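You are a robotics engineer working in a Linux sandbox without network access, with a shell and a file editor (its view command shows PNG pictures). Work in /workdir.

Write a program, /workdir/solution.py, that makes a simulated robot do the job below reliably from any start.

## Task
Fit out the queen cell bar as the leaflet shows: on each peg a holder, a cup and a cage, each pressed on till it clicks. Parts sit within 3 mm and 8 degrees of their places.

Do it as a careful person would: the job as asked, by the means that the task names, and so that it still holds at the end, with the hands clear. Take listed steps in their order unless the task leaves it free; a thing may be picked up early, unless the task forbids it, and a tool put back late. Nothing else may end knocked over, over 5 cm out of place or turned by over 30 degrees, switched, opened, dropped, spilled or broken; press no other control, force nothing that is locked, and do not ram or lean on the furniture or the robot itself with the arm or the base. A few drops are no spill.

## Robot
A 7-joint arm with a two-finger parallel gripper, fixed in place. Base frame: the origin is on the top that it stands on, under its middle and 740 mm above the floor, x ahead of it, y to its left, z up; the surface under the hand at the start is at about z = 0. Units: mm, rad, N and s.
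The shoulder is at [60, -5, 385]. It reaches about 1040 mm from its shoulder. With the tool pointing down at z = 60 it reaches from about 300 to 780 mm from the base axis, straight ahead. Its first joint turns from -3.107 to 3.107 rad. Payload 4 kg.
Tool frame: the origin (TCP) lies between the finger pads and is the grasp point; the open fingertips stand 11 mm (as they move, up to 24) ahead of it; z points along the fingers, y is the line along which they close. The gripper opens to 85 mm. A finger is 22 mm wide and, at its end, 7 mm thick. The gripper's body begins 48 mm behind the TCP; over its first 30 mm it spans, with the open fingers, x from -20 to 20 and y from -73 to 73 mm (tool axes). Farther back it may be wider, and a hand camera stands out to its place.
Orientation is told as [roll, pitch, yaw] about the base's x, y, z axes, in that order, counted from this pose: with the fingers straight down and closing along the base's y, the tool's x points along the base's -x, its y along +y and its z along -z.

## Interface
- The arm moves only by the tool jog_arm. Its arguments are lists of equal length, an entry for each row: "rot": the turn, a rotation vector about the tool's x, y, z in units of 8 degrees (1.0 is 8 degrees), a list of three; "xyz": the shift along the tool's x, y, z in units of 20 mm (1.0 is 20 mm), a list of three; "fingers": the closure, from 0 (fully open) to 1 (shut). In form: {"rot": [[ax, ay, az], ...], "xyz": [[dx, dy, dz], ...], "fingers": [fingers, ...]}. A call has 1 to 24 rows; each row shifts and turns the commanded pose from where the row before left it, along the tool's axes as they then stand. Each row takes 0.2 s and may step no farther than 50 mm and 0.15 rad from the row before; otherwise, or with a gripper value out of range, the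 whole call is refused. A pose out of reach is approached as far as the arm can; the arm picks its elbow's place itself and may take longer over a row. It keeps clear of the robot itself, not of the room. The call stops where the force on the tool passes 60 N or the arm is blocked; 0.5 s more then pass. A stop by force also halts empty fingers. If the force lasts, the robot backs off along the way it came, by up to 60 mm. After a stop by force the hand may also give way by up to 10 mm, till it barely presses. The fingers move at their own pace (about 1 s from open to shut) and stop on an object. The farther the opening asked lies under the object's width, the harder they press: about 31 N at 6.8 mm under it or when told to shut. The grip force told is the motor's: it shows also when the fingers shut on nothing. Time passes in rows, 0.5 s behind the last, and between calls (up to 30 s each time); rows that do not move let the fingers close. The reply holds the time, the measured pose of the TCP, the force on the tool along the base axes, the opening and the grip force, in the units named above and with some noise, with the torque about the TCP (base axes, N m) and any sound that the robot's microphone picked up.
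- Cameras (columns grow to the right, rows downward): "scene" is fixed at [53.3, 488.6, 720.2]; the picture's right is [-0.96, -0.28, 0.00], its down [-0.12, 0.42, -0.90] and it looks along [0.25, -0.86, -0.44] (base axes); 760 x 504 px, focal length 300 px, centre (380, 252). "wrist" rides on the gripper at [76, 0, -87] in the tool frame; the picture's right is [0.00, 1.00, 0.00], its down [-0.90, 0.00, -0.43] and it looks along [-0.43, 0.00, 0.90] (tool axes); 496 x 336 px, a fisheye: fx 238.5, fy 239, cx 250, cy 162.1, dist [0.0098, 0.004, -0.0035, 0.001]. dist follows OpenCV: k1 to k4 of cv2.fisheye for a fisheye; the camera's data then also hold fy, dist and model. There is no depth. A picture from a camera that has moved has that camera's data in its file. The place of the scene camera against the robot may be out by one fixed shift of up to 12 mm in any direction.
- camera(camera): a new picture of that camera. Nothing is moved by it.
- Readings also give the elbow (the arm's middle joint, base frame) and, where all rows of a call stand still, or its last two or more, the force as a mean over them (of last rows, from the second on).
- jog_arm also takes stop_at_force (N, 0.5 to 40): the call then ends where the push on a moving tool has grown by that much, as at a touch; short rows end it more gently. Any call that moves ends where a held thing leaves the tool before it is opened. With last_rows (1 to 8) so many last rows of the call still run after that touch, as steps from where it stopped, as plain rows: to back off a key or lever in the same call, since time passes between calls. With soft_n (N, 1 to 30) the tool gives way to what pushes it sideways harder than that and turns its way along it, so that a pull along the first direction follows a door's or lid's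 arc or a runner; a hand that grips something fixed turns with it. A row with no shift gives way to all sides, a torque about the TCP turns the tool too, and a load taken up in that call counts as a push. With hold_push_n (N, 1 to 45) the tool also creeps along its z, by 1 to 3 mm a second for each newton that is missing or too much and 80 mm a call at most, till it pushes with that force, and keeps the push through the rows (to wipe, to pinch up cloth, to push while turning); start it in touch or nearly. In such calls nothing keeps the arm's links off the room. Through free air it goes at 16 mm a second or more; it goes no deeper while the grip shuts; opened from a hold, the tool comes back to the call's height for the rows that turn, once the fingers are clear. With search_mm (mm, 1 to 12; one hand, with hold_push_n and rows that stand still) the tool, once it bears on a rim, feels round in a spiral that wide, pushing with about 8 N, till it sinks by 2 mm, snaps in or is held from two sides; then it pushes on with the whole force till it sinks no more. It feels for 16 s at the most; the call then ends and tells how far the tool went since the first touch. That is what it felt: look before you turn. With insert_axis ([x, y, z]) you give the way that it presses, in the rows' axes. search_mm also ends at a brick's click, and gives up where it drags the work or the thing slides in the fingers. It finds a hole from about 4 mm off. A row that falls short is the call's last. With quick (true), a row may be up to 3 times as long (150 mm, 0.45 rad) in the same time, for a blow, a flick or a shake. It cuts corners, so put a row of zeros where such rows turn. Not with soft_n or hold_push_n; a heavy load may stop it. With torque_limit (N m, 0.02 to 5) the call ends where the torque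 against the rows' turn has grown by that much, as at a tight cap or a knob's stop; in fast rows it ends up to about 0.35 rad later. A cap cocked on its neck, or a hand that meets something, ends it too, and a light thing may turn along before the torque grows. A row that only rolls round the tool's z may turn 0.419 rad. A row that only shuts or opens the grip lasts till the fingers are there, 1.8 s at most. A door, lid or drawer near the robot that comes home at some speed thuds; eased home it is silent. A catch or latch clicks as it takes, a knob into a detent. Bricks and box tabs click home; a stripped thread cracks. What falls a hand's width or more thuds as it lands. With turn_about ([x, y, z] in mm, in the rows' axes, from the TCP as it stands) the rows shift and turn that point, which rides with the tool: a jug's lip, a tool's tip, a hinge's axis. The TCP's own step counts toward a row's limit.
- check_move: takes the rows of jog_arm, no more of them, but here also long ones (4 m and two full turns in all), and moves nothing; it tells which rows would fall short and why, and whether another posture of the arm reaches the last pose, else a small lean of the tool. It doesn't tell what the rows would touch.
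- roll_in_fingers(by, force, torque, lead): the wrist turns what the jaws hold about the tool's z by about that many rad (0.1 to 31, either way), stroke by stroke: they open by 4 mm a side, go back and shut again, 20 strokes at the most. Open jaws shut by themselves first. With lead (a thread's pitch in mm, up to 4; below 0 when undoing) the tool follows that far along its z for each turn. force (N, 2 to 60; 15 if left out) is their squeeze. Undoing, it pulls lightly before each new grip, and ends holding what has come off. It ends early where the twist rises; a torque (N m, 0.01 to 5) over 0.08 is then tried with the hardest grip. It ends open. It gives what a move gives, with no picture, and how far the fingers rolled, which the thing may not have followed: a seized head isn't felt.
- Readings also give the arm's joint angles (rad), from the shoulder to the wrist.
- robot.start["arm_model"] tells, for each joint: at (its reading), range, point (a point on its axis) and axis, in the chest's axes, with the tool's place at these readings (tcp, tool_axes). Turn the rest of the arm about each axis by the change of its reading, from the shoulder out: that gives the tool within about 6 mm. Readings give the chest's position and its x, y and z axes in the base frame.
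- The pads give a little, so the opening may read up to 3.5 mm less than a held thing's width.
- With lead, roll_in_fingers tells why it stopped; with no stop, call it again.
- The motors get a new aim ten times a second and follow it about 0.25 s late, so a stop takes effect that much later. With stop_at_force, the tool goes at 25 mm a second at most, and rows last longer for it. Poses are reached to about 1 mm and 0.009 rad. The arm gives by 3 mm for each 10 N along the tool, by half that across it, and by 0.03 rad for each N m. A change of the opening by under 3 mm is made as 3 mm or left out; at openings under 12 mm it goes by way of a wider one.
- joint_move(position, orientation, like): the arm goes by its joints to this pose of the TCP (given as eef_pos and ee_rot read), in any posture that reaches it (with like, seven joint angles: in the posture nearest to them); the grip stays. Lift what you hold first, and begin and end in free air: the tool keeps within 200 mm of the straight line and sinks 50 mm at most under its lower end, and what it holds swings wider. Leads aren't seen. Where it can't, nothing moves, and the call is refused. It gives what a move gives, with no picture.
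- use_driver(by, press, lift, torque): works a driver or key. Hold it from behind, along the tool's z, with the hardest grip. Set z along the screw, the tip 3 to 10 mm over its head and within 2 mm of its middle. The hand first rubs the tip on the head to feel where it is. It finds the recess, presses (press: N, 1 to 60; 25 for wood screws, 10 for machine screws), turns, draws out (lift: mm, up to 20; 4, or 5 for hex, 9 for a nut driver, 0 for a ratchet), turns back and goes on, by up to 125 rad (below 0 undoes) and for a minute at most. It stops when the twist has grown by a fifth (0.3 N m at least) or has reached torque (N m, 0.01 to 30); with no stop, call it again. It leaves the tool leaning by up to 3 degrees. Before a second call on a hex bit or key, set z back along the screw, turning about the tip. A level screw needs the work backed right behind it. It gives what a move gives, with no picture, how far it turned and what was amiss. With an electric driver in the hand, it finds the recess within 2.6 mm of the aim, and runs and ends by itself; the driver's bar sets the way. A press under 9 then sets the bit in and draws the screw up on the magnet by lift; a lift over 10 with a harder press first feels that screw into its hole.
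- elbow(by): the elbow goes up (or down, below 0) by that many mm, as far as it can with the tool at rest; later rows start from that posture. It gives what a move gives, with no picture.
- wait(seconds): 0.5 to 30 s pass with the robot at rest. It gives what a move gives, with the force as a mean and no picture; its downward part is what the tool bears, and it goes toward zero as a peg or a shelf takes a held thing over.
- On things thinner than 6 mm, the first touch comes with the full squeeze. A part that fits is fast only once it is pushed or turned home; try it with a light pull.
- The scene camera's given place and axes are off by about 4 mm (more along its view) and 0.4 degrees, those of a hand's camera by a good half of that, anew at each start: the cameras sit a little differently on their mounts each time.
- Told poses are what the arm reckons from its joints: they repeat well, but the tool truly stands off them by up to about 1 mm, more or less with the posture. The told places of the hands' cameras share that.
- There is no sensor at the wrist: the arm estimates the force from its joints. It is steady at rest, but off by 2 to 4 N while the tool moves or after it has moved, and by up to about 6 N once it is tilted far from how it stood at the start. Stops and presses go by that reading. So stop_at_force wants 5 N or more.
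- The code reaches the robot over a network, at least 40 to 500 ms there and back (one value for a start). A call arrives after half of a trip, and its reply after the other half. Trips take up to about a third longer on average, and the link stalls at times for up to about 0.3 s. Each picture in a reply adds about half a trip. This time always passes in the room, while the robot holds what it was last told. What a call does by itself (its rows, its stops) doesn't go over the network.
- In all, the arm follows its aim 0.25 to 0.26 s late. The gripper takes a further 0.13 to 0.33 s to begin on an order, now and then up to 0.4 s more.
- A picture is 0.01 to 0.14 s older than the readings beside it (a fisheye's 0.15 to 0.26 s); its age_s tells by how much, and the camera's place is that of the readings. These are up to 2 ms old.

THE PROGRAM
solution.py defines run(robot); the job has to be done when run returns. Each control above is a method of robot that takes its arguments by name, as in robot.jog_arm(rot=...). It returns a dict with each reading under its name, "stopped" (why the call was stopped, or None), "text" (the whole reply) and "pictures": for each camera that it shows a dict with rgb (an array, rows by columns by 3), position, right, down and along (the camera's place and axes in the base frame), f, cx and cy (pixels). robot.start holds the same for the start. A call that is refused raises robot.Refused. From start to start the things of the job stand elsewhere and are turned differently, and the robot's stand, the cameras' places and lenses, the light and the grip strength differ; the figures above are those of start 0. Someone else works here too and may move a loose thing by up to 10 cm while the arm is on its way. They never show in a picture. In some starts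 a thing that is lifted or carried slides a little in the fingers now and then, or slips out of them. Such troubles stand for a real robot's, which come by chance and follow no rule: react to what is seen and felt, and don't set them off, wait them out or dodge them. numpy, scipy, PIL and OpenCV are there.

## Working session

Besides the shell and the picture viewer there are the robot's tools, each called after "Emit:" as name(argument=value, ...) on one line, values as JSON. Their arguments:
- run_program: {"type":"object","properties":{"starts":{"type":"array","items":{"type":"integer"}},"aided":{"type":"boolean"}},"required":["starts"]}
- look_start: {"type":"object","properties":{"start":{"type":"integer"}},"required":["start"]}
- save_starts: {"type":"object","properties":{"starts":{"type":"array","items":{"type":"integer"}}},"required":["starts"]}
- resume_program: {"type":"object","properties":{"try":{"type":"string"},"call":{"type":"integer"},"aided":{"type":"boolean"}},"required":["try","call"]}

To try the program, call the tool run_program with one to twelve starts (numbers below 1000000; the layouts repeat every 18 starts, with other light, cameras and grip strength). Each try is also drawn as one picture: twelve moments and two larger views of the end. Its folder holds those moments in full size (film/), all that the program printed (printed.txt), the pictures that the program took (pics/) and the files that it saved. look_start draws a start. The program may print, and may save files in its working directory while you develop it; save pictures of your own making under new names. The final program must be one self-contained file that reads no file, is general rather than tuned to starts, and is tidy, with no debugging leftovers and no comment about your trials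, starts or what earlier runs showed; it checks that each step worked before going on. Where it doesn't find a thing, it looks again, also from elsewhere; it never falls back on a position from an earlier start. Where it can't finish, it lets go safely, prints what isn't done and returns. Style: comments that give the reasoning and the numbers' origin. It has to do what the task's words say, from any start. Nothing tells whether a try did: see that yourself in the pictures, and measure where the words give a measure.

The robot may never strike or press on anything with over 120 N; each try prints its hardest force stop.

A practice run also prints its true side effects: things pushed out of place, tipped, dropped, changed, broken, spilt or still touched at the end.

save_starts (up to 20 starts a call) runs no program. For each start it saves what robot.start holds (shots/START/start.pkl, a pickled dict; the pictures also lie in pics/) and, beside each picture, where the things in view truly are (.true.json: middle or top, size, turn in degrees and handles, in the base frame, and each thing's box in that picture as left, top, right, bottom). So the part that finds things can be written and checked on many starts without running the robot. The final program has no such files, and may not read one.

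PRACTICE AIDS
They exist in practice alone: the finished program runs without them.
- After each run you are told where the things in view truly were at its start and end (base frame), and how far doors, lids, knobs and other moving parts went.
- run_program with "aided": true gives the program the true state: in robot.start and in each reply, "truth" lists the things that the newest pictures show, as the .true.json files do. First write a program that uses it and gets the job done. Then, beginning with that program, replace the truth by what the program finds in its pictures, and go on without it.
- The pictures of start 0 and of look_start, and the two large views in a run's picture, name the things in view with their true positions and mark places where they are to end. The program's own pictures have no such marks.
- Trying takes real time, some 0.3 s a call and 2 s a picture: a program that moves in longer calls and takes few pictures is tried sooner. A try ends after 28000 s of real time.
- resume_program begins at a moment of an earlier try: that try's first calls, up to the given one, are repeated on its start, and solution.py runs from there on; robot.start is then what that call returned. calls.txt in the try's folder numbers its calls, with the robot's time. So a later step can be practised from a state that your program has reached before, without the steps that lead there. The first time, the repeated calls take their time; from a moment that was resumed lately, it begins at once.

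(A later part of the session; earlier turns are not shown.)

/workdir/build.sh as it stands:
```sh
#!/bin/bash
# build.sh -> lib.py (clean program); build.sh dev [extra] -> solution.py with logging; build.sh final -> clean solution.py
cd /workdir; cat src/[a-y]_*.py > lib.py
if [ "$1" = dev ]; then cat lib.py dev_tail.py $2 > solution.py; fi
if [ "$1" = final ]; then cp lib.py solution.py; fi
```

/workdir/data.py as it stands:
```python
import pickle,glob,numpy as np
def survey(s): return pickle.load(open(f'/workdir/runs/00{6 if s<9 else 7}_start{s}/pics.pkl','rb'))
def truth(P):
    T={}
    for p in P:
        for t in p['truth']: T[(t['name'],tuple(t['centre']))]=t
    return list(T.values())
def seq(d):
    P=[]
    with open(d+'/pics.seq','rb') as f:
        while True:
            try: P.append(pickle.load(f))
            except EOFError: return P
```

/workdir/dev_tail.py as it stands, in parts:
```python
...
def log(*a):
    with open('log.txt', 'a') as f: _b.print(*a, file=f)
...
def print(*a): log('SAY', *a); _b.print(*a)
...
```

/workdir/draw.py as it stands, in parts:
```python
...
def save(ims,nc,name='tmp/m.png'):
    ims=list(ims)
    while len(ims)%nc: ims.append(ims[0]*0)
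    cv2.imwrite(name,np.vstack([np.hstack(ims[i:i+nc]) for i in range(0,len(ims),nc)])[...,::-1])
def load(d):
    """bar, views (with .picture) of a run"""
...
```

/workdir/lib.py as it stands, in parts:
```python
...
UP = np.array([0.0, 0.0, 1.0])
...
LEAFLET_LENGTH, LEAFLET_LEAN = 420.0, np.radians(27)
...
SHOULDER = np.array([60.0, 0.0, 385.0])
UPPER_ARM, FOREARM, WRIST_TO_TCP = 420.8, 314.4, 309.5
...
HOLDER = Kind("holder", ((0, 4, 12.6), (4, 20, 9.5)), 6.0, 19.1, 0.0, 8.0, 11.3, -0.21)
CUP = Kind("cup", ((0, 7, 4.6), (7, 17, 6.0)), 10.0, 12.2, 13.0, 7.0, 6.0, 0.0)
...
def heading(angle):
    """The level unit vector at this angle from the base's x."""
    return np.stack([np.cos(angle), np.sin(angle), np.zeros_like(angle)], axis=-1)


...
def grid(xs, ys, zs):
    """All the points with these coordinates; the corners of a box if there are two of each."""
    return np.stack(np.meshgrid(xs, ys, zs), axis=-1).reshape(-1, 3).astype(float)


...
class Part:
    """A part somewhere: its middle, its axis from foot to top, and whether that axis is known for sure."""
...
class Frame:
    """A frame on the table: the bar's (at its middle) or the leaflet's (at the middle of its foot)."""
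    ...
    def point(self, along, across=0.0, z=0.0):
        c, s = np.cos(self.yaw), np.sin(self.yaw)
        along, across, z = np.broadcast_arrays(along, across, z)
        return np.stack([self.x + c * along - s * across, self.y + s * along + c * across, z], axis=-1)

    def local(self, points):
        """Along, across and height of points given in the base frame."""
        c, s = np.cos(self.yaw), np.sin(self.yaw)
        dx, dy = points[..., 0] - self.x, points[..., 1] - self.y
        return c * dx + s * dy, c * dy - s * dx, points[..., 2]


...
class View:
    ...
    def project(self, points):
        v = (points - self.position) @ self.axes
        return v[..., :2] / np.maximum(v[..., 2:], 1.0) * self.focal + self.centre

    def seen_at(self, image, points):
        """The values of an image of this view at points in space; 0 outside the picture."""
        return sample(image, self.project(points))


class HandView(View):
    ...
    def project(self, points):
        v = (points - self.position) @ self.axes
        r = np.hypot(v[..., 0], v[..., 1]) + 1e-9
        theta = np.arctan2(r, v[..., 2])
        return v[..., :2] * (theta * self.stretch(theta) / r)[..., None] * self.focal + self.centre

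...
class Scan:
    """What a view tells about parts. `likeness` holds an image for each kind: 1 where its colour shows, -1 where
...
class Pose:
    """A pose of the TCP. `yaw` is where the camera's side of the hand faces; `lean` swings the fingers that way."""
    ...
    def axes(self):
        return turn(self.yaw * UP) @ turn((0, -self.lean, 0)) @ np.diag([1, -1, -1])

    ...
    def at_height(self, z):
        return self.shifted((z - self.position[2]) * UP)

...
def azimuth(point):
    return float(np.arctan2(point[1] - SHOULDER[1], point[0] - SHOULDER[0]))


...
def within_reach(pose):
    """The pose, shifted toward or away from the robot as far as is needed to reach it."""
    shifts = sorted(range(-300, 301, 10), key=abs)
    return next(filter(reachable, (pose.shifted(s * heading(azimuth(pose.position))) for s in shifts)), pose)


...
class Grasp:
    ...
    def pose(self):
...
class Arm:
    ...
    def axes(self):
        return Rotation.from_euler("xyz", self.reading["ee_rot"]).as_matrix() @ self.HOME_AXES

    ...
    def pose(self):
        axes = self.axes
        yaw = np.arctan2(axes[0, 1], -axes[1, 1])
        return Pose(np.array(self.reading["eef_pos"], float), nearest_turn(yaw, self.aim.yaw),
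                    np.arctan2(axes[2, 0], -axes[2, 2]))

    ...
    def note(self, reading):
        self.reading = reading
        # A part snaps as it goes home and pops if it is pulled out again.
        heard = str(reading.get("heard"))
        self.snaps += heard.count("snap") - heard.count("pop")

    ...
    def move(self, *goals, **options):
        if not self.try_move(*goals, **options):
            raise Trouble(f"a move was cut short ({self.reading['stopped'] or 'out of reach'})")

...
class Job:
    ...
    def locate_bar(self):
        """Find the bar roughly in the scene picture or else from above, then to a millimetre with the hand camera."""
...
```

View /workdir/tmp/m.png

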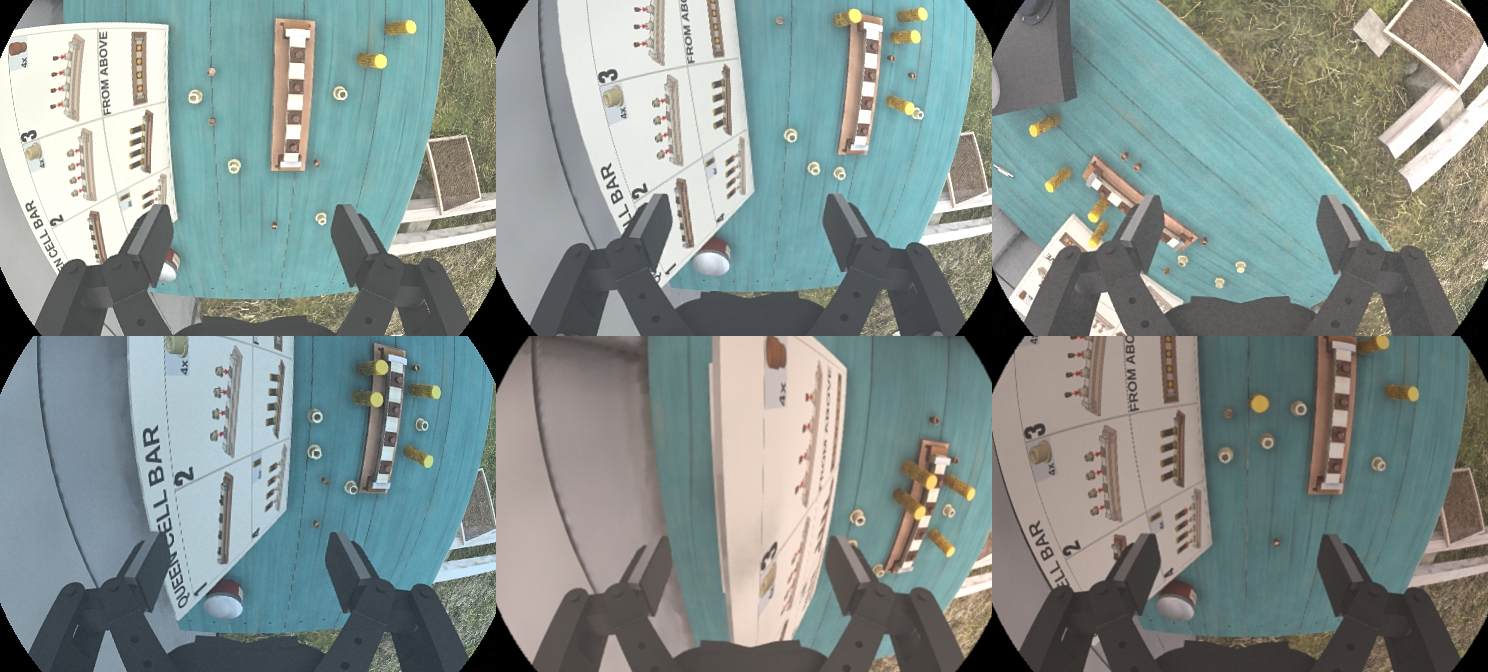

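```bash
cd /workdir && cat > t1.py <<'E'
from draw import *
ims=[]
for d,c,k in (('020_start1001',(568,-156,16),HOLDER),('020_start1034',(423,39,18),CUP)):
    bar,V=load(d); p=Part(k,np.array(c,float),UP)
    if k is HOLDER: E=[v for v in V if 'examine' in v.who and np.linalg.norm((v.tool_position-c)[:2])<70][:3]+[v for v in V if 104<v.call<116][:3]
    else: E=sorted([v for v in V if 262<v.call<295],key=lambda v:np.linalg.norm(v.position-c))[:12]
    print([t for v in E for t in v.truth if np.linalg.norm(np.array(t['centre'])-c)<10][0],[v.call for v in E])
    for v in E: ims.append(cv2.resize(cv2.getRectSubPix(np.asarray(v.picture['rgb']),(80,80),tuple(v.project(p.middle))),(280,280),interpolation=cv2.INTER_CUBIC))
save(ims,6)
E
python t1.py
```

```text
{'name': 'cup holder', 'centre': [568.0, -156.0, 16.0], 'size': [26.0, 24.0, 20.0], 'yaw': -35.0, 'tilt': 42, 'foot_top_z': [-3.0, 35.0]} [137, 139, 141, 107, 109, 111]
{'name': 'cell cup', 'centre': [423.0, 39.0, 18.0], 'size': [12.0, 12.0, 17.0], 'yaw': -148.0, 'tilt': 0, 'foot_top_z': [9.0, 26.0]} [285, 291, 293, 267, 289, 279, 277, 281, 269, 275, 271, 265]
```

View /workdir/tmp/m.png

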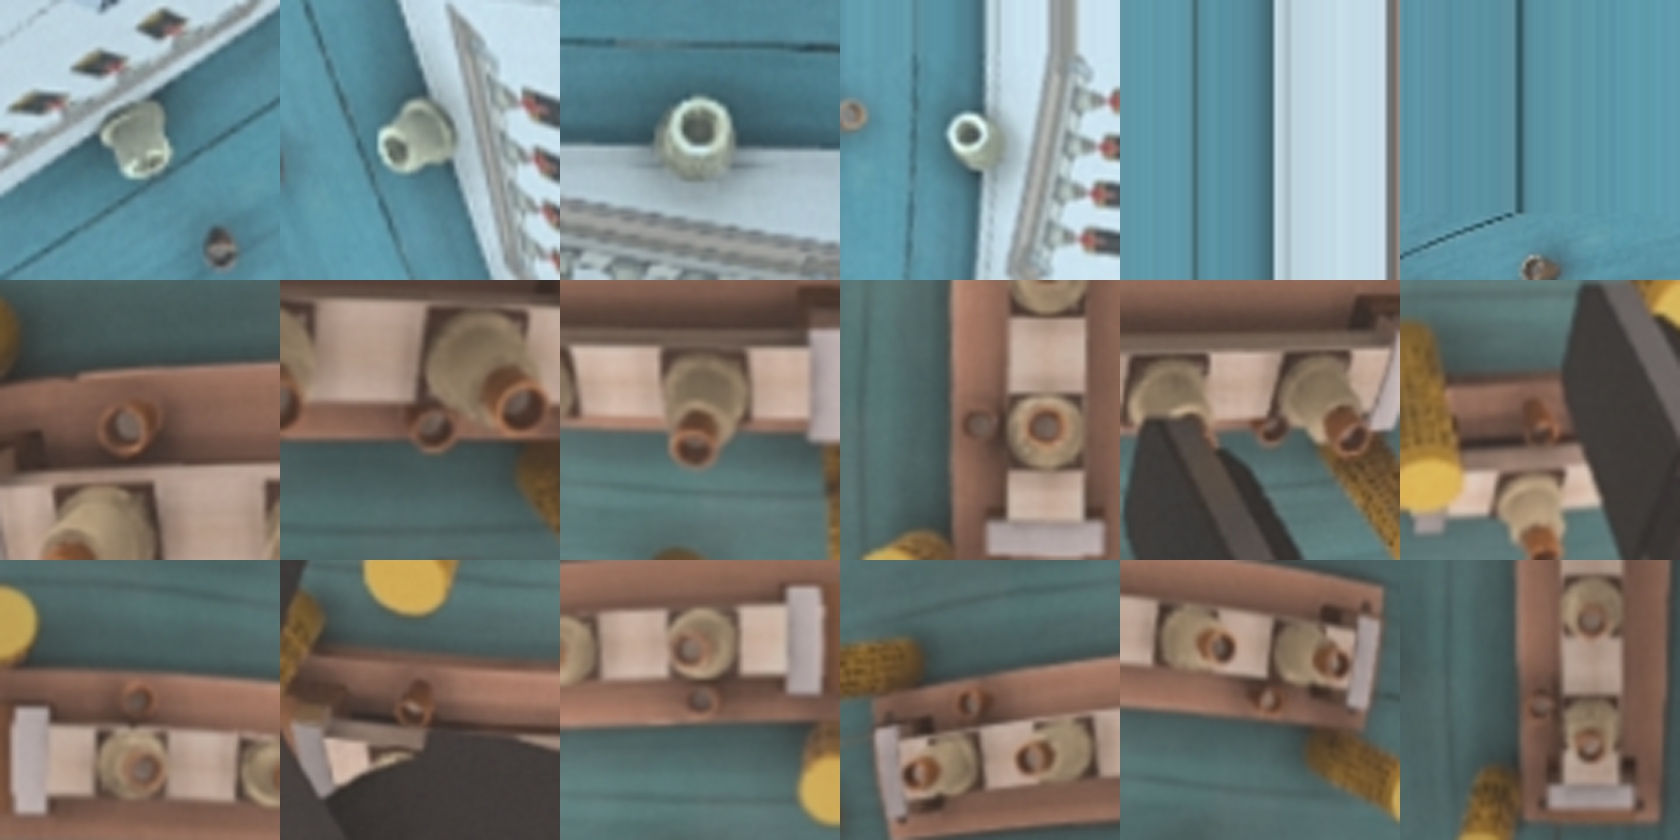

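```bash
cd /workdir
cat > t1.py <<'E'
from draw import *
ims=[]
bar,V=load('020_start1001'); c=(568,-156,16)
for v in [v for v in V if v.call in (137,139,141)]:
    px=tuple(v.project(np.array(c,float))); s=Scan(v,bar,[])
    for a in (v.picture['rgb'],np.clip(v.yellowness*800,0,255),np.clip(v.warmth*800+100,0,255),np.clip(v.rgb[...,2]*70,0,255),s.likeness[HOLDER]*127+128):
        a=np.uint8(a); a=a if a.ndim==3 else np.dstack([a]*3)
        ims.append(cv2.resize(cv2.getRectSubPix(a,(90,90),px),(270,270),interpolation=cv2.INTER_NEAREST))
save(ims,5)
import glob,re
for d in sorted(glob.glob('runs/01[45]*')+glob.glob('runs/020*')):
    bar,V=load(d); l=[x for x in open(d+'/log.txt') if x.startswith('MAP')][0]; lf=Frame(*map(float,re.findall(r'float64\((.*?)\)',l)[:3]))
    a,u,_=grid(np.linspace(-190,190,40),np.arange(5,60,5),0).T; P=lf.point(a,-u*np.sin(LEAFLET_LEAN),u*np.cos(LEAFLET_LEAN)); v=V[0]
    E=[]
    for x in open(d+'/log.txt'):
        m=re.search(r' q \[(.*?)\]',x)
        if m:
            q=np.array(m[1].split(),float); e=SHOULDER+420*(np.sin(q[1])*heading(q[0])+np.cos(q[1])*UP); E.append((bar.local(e)[1],e[2],abs(q[5]),int(x.split()[0])))
    E=np.array(E)[5:]
    print(d[5:],'leaf',np.array(bar.local(lf.point(0))[:2]).round(),round(np.degrees(lf.yaw-bar.yaw)),'paper',np.array([np.median(v.seen_at(i,P)) for i in (v.warmth,v.yellowness,v.rgb[...,2])]),'elbow',E.min(0)[:3].round(1),E[E[:,0].argmin(),3])
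E
python t1.py
```

```text
014_start12 leaf [ -39. -217.] -5 paper [0.07 0.09 2.45] elbow [-160.1  497.3    0. ] 109.0
014_start15 leaf [  89. -205.] -9 paper [0.04 0.04 2.76] elbow [-217.2  456.4    0. ] 340.0
015_start0 leaf [ -13. -225.] 4 paper [0.05 0.03 3.02] elbow [-169.4  414.7    0. ] 51.0
015_start15 leaf [  89. -204.] -9 paper [0.04 0.04 2.75] elbow [-139.8  456.4    0. ] 21.0
015_start3 leaf [  99. -215.] 1 paper [0.01 0.02 2.84] elbow [-183.4  456.4    0. ] 93.0
015_start4 leaf [  16. -237.] 358 paper [0.05 0.06 2.63] elbow [-228.3  497.3    0.1] 94.0
015_start5 leaf [ -56. -240.] 0 paper [0.04 0.04 2.68] elbow [-252.4  372.7    0.2] 121.0
015_start6 leaf [  36. -264.] 0 paper [0.04 0.06 2.54] elbow [-275.3  289.6    0. ] 151.0
020_start1001 leaf [ -28. -184.] 0 paper [0.06 0.05 2.88] elbow [-285.2  575.5    0.1] 251.0
020_start1007 leaf [  25. -235.] 6 paper [0.05 0.06 2.88] elbow [-431.1  372.7    0. ] 264.0
020_start1015 leaf [  68. -237.] 356 paper [0.03 0.04 2.78] elbow [-242.   330.9    0.1] 370.0
020_start1034 leaf [  51. -226.] 2 paper [0.03 0.02 2.54] elbow [-267.9  456.4    0.1] 256.0
020_start1061 leaf [  25. -235.] 6 paper [0.03 0.03 2.78] elbow [-441.9  289.6    0. ] 300.0
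020_start1077 leaf [  89. -204.] -9 paper [0.05 0.05 2.56] elbow [-217.9  414.7    0.2] 142.0
```

View /workdir/tmp/m.png

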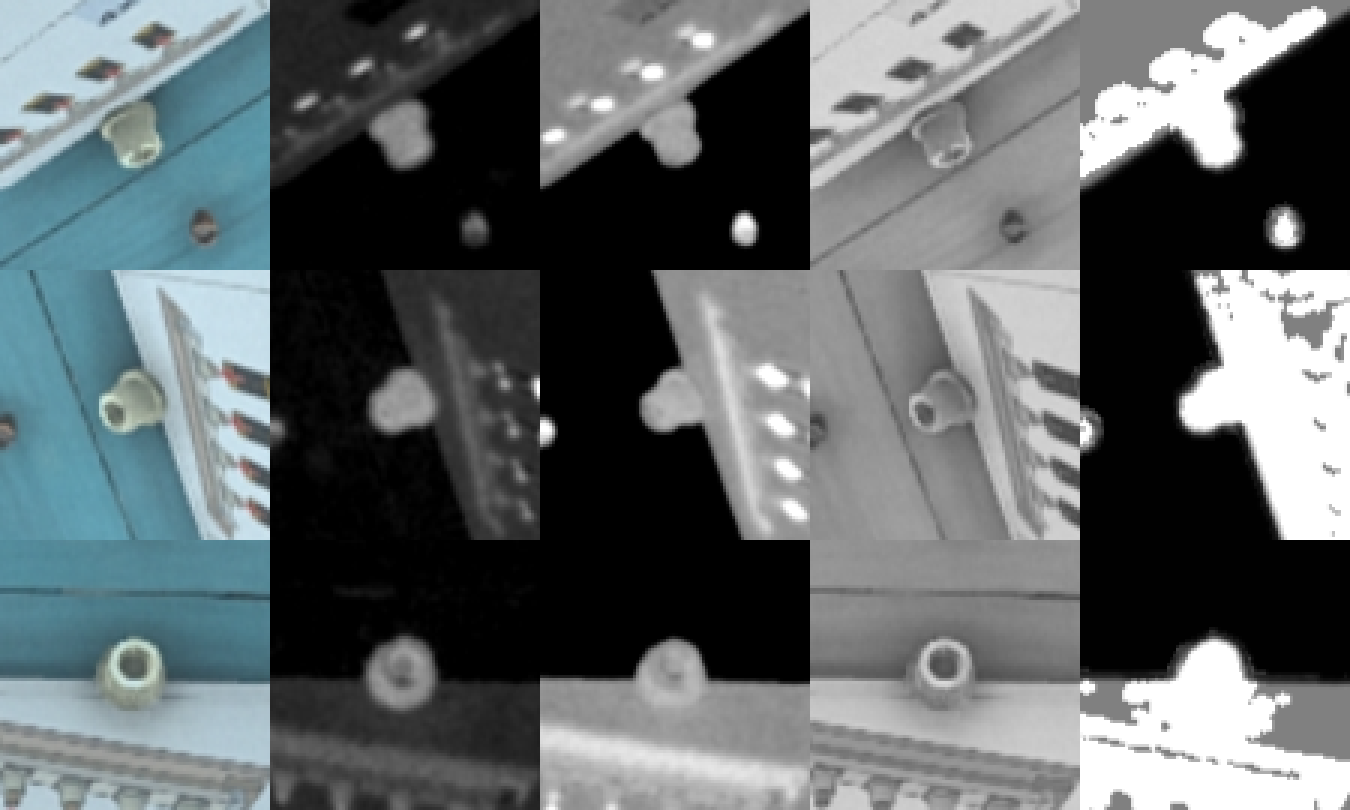

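```bash
cd /workdir && for r in 015_start5 015_start6 020_start1015; do echo $r; ./Q $r 0 999 | grep -E -A14 "^TAKE.* 90\. \]" | grep -E "TAKE|travel|put_down (1[0-9]|2[0-9])|take (1[0-9])|take>jog_arm 1[0-9]|put_down>jog_arm" | cut -c1-140; done
```

```text
015_start5
TAKE G(holder[536.8   3.1  11.3][ 9.3 -3.  -2.1]S [-17.7 -30.   90. ] 0.0 )
123 take>travel 21 [552.2, -2.6, 110.1] [-0.004, -0.527, 2.838] q [-0.2  1.2 -0.3  1.   0.1  1.5 -0.3] 
126 take 17 [553.5, -2.4, 27.5] [-0.004, -0.526, 2.84] q [-0.2  1.3 -0.3  1.   0.1  1.4 -0.3] 
130 put_down>travel 19 [602.9, -27.5, 119.4] [-0.016, 1.049, 3.079] q [ 0.2  1.1  0.3  2.4  0.1 -1.4 -0.3] 
132 put_down 17 [602.9, -26.9, 37.0] [-0.016, 1.049, 3.079] q [ 0.1  1.4  0.2  2.2 -0.  -1.5 -0.3] 
133 put_down 12 [602.8, -27.3, 29.2] [-0.016, 1.049, 3.079] q [ 0.1  1.4  0.2  2.2 -0.  -1.5 -0.3] stopped in row 11: TOUCH
135 examine>look_from>travel 2 [602.0, -27.3, 106.7] [-0.016, 1.047, 3.079] q [ 0.1  1.2  0.3  2.4  0.  -1.4 -0.3] 
136 examine>look_from>travel 20 [600.7, -74.6, 106.4] [-0.003, -0.007, 1.196] q [ 0.4  1.2  1.1  1.5 -1.1  1.2 -1. ] 
138 examine>look_from>travel 18 [668.4, -30.8, 99.9] [-0.007, 0.0, 3.093] q [ 0.3  1.1  0.8  1.2 -0.8  1.1  0.5] 
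015_start6
TAKE G(holder[534.4 -81.1  10. ][ -0.  -0. -10.]S [-29.7 -30.   90. ] 2.0 )
153 take>travel 21 [547.2, -88.6, 109.2] [-0.004, -0.526, 2.627] q [-0.5  1.2 -0.6  1.   0.4  1.5 -0.5] 
156 take 17 [546.0, -88.0, 27.2] [-0.002, -0.526, 2.627] q [-0.5  1.4 -0.6  1.   0.4  1.4 -0.5] 
160 put_down>travel 21 [433.7, 235.3, 120.0] [-0.01, 1.047, -3.131] q [ 1.9  1.5  1.   2.5 -0.1 -0.6 -1.6] 
162 put_down 18 [434.5, 235.0, 34.4] [-0.01, 1.047, -3.131] q [ 1.9  1.7  0.8  2.3 -0.3 -0.6 -1.7] 
163 put_down 13 [434.0, 234.9, 25.4] [-0.014, 1.051, -3.134] q [ 1.9  1.8  0.8  2.3 -0.3 -0.6 -1.7] 
165 examine>look_from>travel 3 [434.4, 234.7, 107.3] [-0.002, 1.044, -3.126] q [ 1.9  1.5  0.9  2.4 -0.1 -0.6 -1.6] 
166 examine>look_from>travel 17 [462.9, 186.6, 107.0] [-0.002, -0.004, 1.784] q [ 0.6  0.8  0.3  1.9 -0.4  0.6 -1.4] 
168 examine>look_from>travel 18 [494.8, 261.1, 101.0] [0.0, 0.0, -2.597] q [ 0.4  0.9 -0.2  1.6  0.2  0.7 -0.2] 
TAKE G(holder[453.  234.5  11.3][ 9.8  0.8 -2.1]S [  4.6 -30.   90. ] 0.0 )
172 take>travel 22 [470.3, 235.4, 109.7] [-0.004, -0.522, -3.058] q [ 0.3  1.1 -0.1  1.2 -0.1  1.4 -0.3] 
175 take 17 [470.2, 235.5, 27.2] [-0.004, -0.522, -3.058] q [ 0.4  1.2 -0.1  1.1 -0.1  1.3 -0.3] 
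179 put_down>travel 19 [435.2, 234.8, 119.9] [0.0, 1.047, -3.124] q [ 1.7  1.3  0.7  2.4 -0.6 -0.7 -1. ] 
181 put_down 17 [435.6, 234.9, 100.0] [-0.002, 1.047, -3.126] q [ 1.7  1.4  0.7  2.4 -0.6 -0.7 -1. ] heard: thud | stopped in row 5: the hel
182 put_down 24 [434.9, 234.7, 75.2] [0.0, 1.047, -3.124] q [ 1.7  1.4  0.6  2.4 -0.6 -0.8 -1.1] 
183 put_down 24 [435.1, 235.3, 50.7] [0.0, 1.047, -3.124] q [ 1.7  1.5  0.6  2.3 -0.7 -0.8 -1.1] 
184 put_down 24 [434.7, 234.7, 26.4] [0.0, 1.047, -3.124] q [ 1.7  1.6  0.6  2.3 -0.7 -0.8 -1.1] 
020_start1015
TAKE G(cage[500.5 140.   12.3][9.5 3.  0. ]S [ 17.7 -30.   90. ] 0.0 )
393 take>travel>jog_arm 19 [520.8, 147.4, 108.7] [0.002, -0.525, -2.836] q [ 0.1  1.2 -0.5  1.   0.4  1.5 -0.3] 
396 take>jog_arm 17 [522.6, 146.5, 28.9] [0.002, -0.524, -2.834] q [ 0.1  1.3 -0.5  1.   0.4  1.4 -0.2] 
401 put_down>travel>jog_arm 20 [508.9, 121.1, 152.5] [0.009, 1.047, 2.869] q [ 1.5  1.4  1.1  2.4 -0.  -0.5 -1.5] 
403 put_down>jog_arm 18 [508.5, 120.6, 65.1] [0.009, 1.047, 2.869] q [ 1.6  1.6  0.9  2.3 -0.2 -0.6 -1.6] 
404 put_down>jog_arm 13 [508.7, 120.6, 57.3] [0.002, 1.052, 2.862] q [ 1.6  1.7  0.9  2.3 -0.2 -0.5 -1.6] stopped in row 13: TOUCH
406 examine>look_from>travel>jog_arm 2 [508.6, 120.6, 117.0] [0.001, 1.049, 2.864] q [ 1.5  1.5  1.   2.4 -0.1 -0.6 -1.5] 
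407 examine>look_from>travel>jog_arm 17 [520.3, 66.6, 117.4] [-0.001, 0.004, 1.487] q [ 0.4  0.8  0.4  1.8 -0.4  0.6 -1.4] 
```

```bash
cd /workdir && cat > x21.py <<'E'

def experiment(robot):
    job = Job(robot); arm = job.arm
    job.locate_bar()
    log(robot.start['arm_model'])
    def swing():
        e = np.array(arm.reading['elbow']) - SHOULDER; w = arm.pose.position - WRIST_TO_TCP * arm.axes[:, 2]
        return int(e @ heading(azimuth(w) + np.pi / 2)), int(e[2] + 385)
    az = 0.3
    for r, lean, dy, fix in [(700,60,0,0),(650,60,0,0),(600,60,0,0),(560,60,0,0),(520,60,0,0),(480,60,0,1),(480,60,0,0),(650,60,0,1),(560,60,0,1),(560,45,0,0),(480,45,0,0),
                             (560,-30,60,0),(560,-30,90,0),(560,40,90,0),(560,30,45,0),(400,-30,60,0),(400,-30,90,0),(400,40,90,0),(400,30,135,0),(400,20,45,0),(280,-30,60,0),(280,20,90,0),(280,30,135,0)]:
        p = SHOULDER * (1, 1, 0) + r * heading(az) + 190 * UP; out = []
        try:
            arm.move(within_reach(Pose(p, az + 1.5)), rest=1); 
            v = within_reach(Pose(p, az + np.radians(dy))); g = Pose(p, v.yaw, np.radians(lean))
            arm.move(v, rest=1); out.append(swing())
            if fix: arm.note(robot.elbow(by=200)); out.append(('fix', swing()))
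            arm.move(g, rest=1); out.append(swing())
            arm.move(g.at_height(110), step=5); out.append(swing()); q = np.array(arm.reading['joint angles'])
            arm.move(g, v); out.append(swing())
        except Trouble as t: out.append(t)
        log('EXP', r, lean, dy, out, q)
    log(robot.check_move(xyz=[[1,0,0]], rot=[[0,0,0]], fingers=[0]))
E
./build.sh dev x21.py
```

```text
(no output)
```

Emit:
run_program(starts=[2], aided=true)

```text
start 2: the program ran to its end; ended at 328 s after 121 calls; force stops 0; side effects: none; picture: runs/021_start2/film.png
truly, at the start (base frame, mm): cup holder middle [473.0, 85.0, 10.0], turned -118.0 degrees; cell cup middle [396.0, 25.0, 9.0], turned -126.0 degrees; roller cage middle [372.0, -162.0, 36.0], turned -167.0 degrees; cup holder middle [487.0, -172.0, 10.0], turned -55.0 degrees; cell cup middle [766.0, -54.0, 9.0], turned 133.0 degrees; roller cage middle [249.0, -59.0, 36.0], turned 129.0 degrees; cup holder middle [666.0, -174.0, 10.0], turned 152.0 degrees; cell cup middle [490.0, 19.0, 9.0], turned -16.0 degrees; roller cage middle [563.0, -83.0, 36.0], turned -171.0 degrees; cup holder middle [655.0, -12.0, 10.0], turned 113.0 degrees; cell cup middle [540.0, 82.0, 9.0], turned 45.0 degrees; roller cage middle [164.0, -41.0, 36.0], turned 114.0 degrees; cell bar leaflet middle [508.0, -352.0, 133.0], turned -179.0 degrees; grafting tool middle [49.0, -310.0, 4.0], turned -156.0 degrees
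truly, at the end (base frame, mm): cup holder middle [473.0, 85.0, 10.0], turned -118.0 degrees; cell cup middle [396.0, 25.0, 9.0], turned -126.0 degrees; roller cage middle [372.0, -162.0, 36.0], turned -167.0 degrees; cup holder middle [487.0, -172.0, 10.0], turned -55.0 degrees; cell cup middle [766.0, -54.0, 9.0], turned 133.0 degrees; roller cage middle [249.0, -59.0, 36.0], turned 129.0 degrees; cup holder middle [666.0, -174.0, 10.0], turned 152.0 degrees; cell cup middle [490.0, 19.0, 9.0], turned -16.0 degrees; roller cage middle [563.0, -83.0, 36.0], turned -171.0 degrees; cup holder middle [655.0, -12.0, 10.0], turned 113.0 degrees; cell cup middle [540.0, 82.0, 9.0], turned 45.0 degrees; roller cage middle [164.0, -41.0, 36.0], turned 114.0 degrees
```

```bash
cd /workdir && d=$(ls -d runs/* | tail -1); echo $d; grep "^EXP" $d/log.txt; grep -o "'range': \[[^]]*\]" $d/log.txt | tr '\n' ' '; tail -2 $d/log.txt | cut -c1-400; grep -v " PIC" $d/log.txt | grep -E "elbow|leant" | cut -c1-330 | tail -4
```

```text
runs/021_start2
EXP 700 60 0 [(-29, 541), (49, 639), (53, 568), (-17, 543)] [ 0.5  1.1  0.2  1.9  0.1 -0.9 -0.3]
EXP 650 60 0 [(-15, 608), (11, 653), (18, 577), (-19, 606)] [ 0.4  1.1  0.1  2.   0.  -1.  -0.1]
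EXP 600 60 0 [(-19, 649), (17, 657), (19, 574), (-20, 647)] [ 0.4  1.1  0.1  2.2  0.  -1.2 -0.1]
EXP 560 60 0 [(-22, 674), (25, 654), (27, 563), (-22, 673)] [ 0.4  1.1  0.1  2.3  0.  -1.3 -0.1]
EXP 520 60 0 [(-20, 695), (16, 646), (19, 543), (-24, 696)] [ 0.4  1.2  0.1  2.4  0.  -1.5 -0.1]
EXP 480 60 0 [(-23, 714), ('fix', (-23, 714)), Trouble('a move was cut short (out of reach)')] [ 0.4  1.2  0.1  2.4  0.  -1.5 -0.1]
EXP 480 60 0 [(-97, 701), Trouble('a move was cut short (out of reach)')] [ 0.4  1.2  0.1  2.4  0.  -1.5 -0.1]
EXP 650 60 0 [(-117, 559), ('fix', (-48, 602)), (42, 651), (48, 574), (-24, 609)] [ 0.4  1.1  0.2  2.   0.  -1.  -0.2]
EXP 560 60 0 [(-23, 678), ('fix', (-23, 678)), (25, 656), (27, 563), (-23, 677)] [ 0.4  1.1  0.1  2.3  0.  -1.3 -0.1]
EXP 560 45 0 [(-22, 675), (11, 712), (16, 642), (-28, 676)] [ 0.4  0.9  0.1  2.2  0.1 -0.8 -0.1]
EXP 480 45 0 [(-27, 716), (23, 721), (29, 631), (-31, 718)] [ 0.4  0.9  0.1  2.5  0.1 -1.  -0.1]
EXP 560 -30 60 [(-74, 665), (-34, 588), (-34, 546), (-72, 666)] [ 0.4  1.2 -0.2  1.   0.5  1.4  0.6]
EXP 560 -30 90 [(-93, 659), (-51, 639), (-49, 596), (-93, 657)] [ 0.4  1.  -0.2  1.3  0.8  1.1  0.8]
EXP 560 40 90 [(-93, 658), (-153, 555), (-155, 505), (-91, 659)] [-0.4  1.3 -0.8  1.2  0.2  1.   1.8]
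EXP 560 30 45 [(-62, 668), (-137, 670), (-140, 618), (-61, 670)] [-0.3  1.  -0.6  1.8  0.2  0.2  0.9]
EXP 400 -30 60 [(-69, 739), (-42, 688), (-41, 640), (-69, 739)] [ 0.5  0.9 -0.2  1.7  0.6  1.   0.3]
EXP 400 -30 90 [(-92, 733), (-50, 713), (-43, 663), (-91, 734)] [ 0.6  0.8 -0.2  1.9  0.9  0.8  0.4]
EXP 400 40 90 [(-91, 733), (-200, 612), (-201, 554), (-91, 733)] [-0.7  1.2 -0.9  1.8  0.2  0.7  1.8]
EXP 400 30 135 [(-130, 719), (-169, 613), (-171, 564), (-129, 718)] [-0.4  1.1 -0.8  1.6  0.4  1.1  2.1]
EXP 400 20 45 [(-54, 742), (-104, 740), (-98, 689), (-52, 742)] [-0.2  0.8 -0.4  2.2  0.2  0.   0.8]
EXP 280 -30 60 [(-53, 775), (-33, 731), (-28, 674), (-49, 775)] [ 0.6  0.8 -0.1  2.1  0.6  0.8  0.2]
EXP 280 20 90 [(-70, 772), (-145, 732), (-131, 678), (-71, 772)] [-0.5  0.8 -0.6  2.3  0.4  0.2  1.6]
EXP 280 30 135 [(-101, 764), (-178, 667), (-179, 610), (-103, 762)] [-0.5  1.  -0.8  2.   0.4  0.8  2.1]
'range': [[-3.05433, 3.05433] 121 check_move every row is in reach
{'stopped': None, 'text': 'every row is in reach', 'every row is in reach': '', 'truth': [{'name': 'cup holder', 'centre': [473.0, 85.0, 10.0], 'size': [26.0, 24.0, 20.0], 'yaw': -118.0, 'tilt': 0, 'foot_top_z': [0.0, 20.0]}, {'name': 'cell cup', 'centre': [396.0, 25.0, 9.0], 'size': [12.0, 12.0, 17.0], 'yaw': -126.0, 'tilt': 0, 'foot_top_z': [0.0, 17.0]}, {'name': 'roller cage', 'centre': [372.0,
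```

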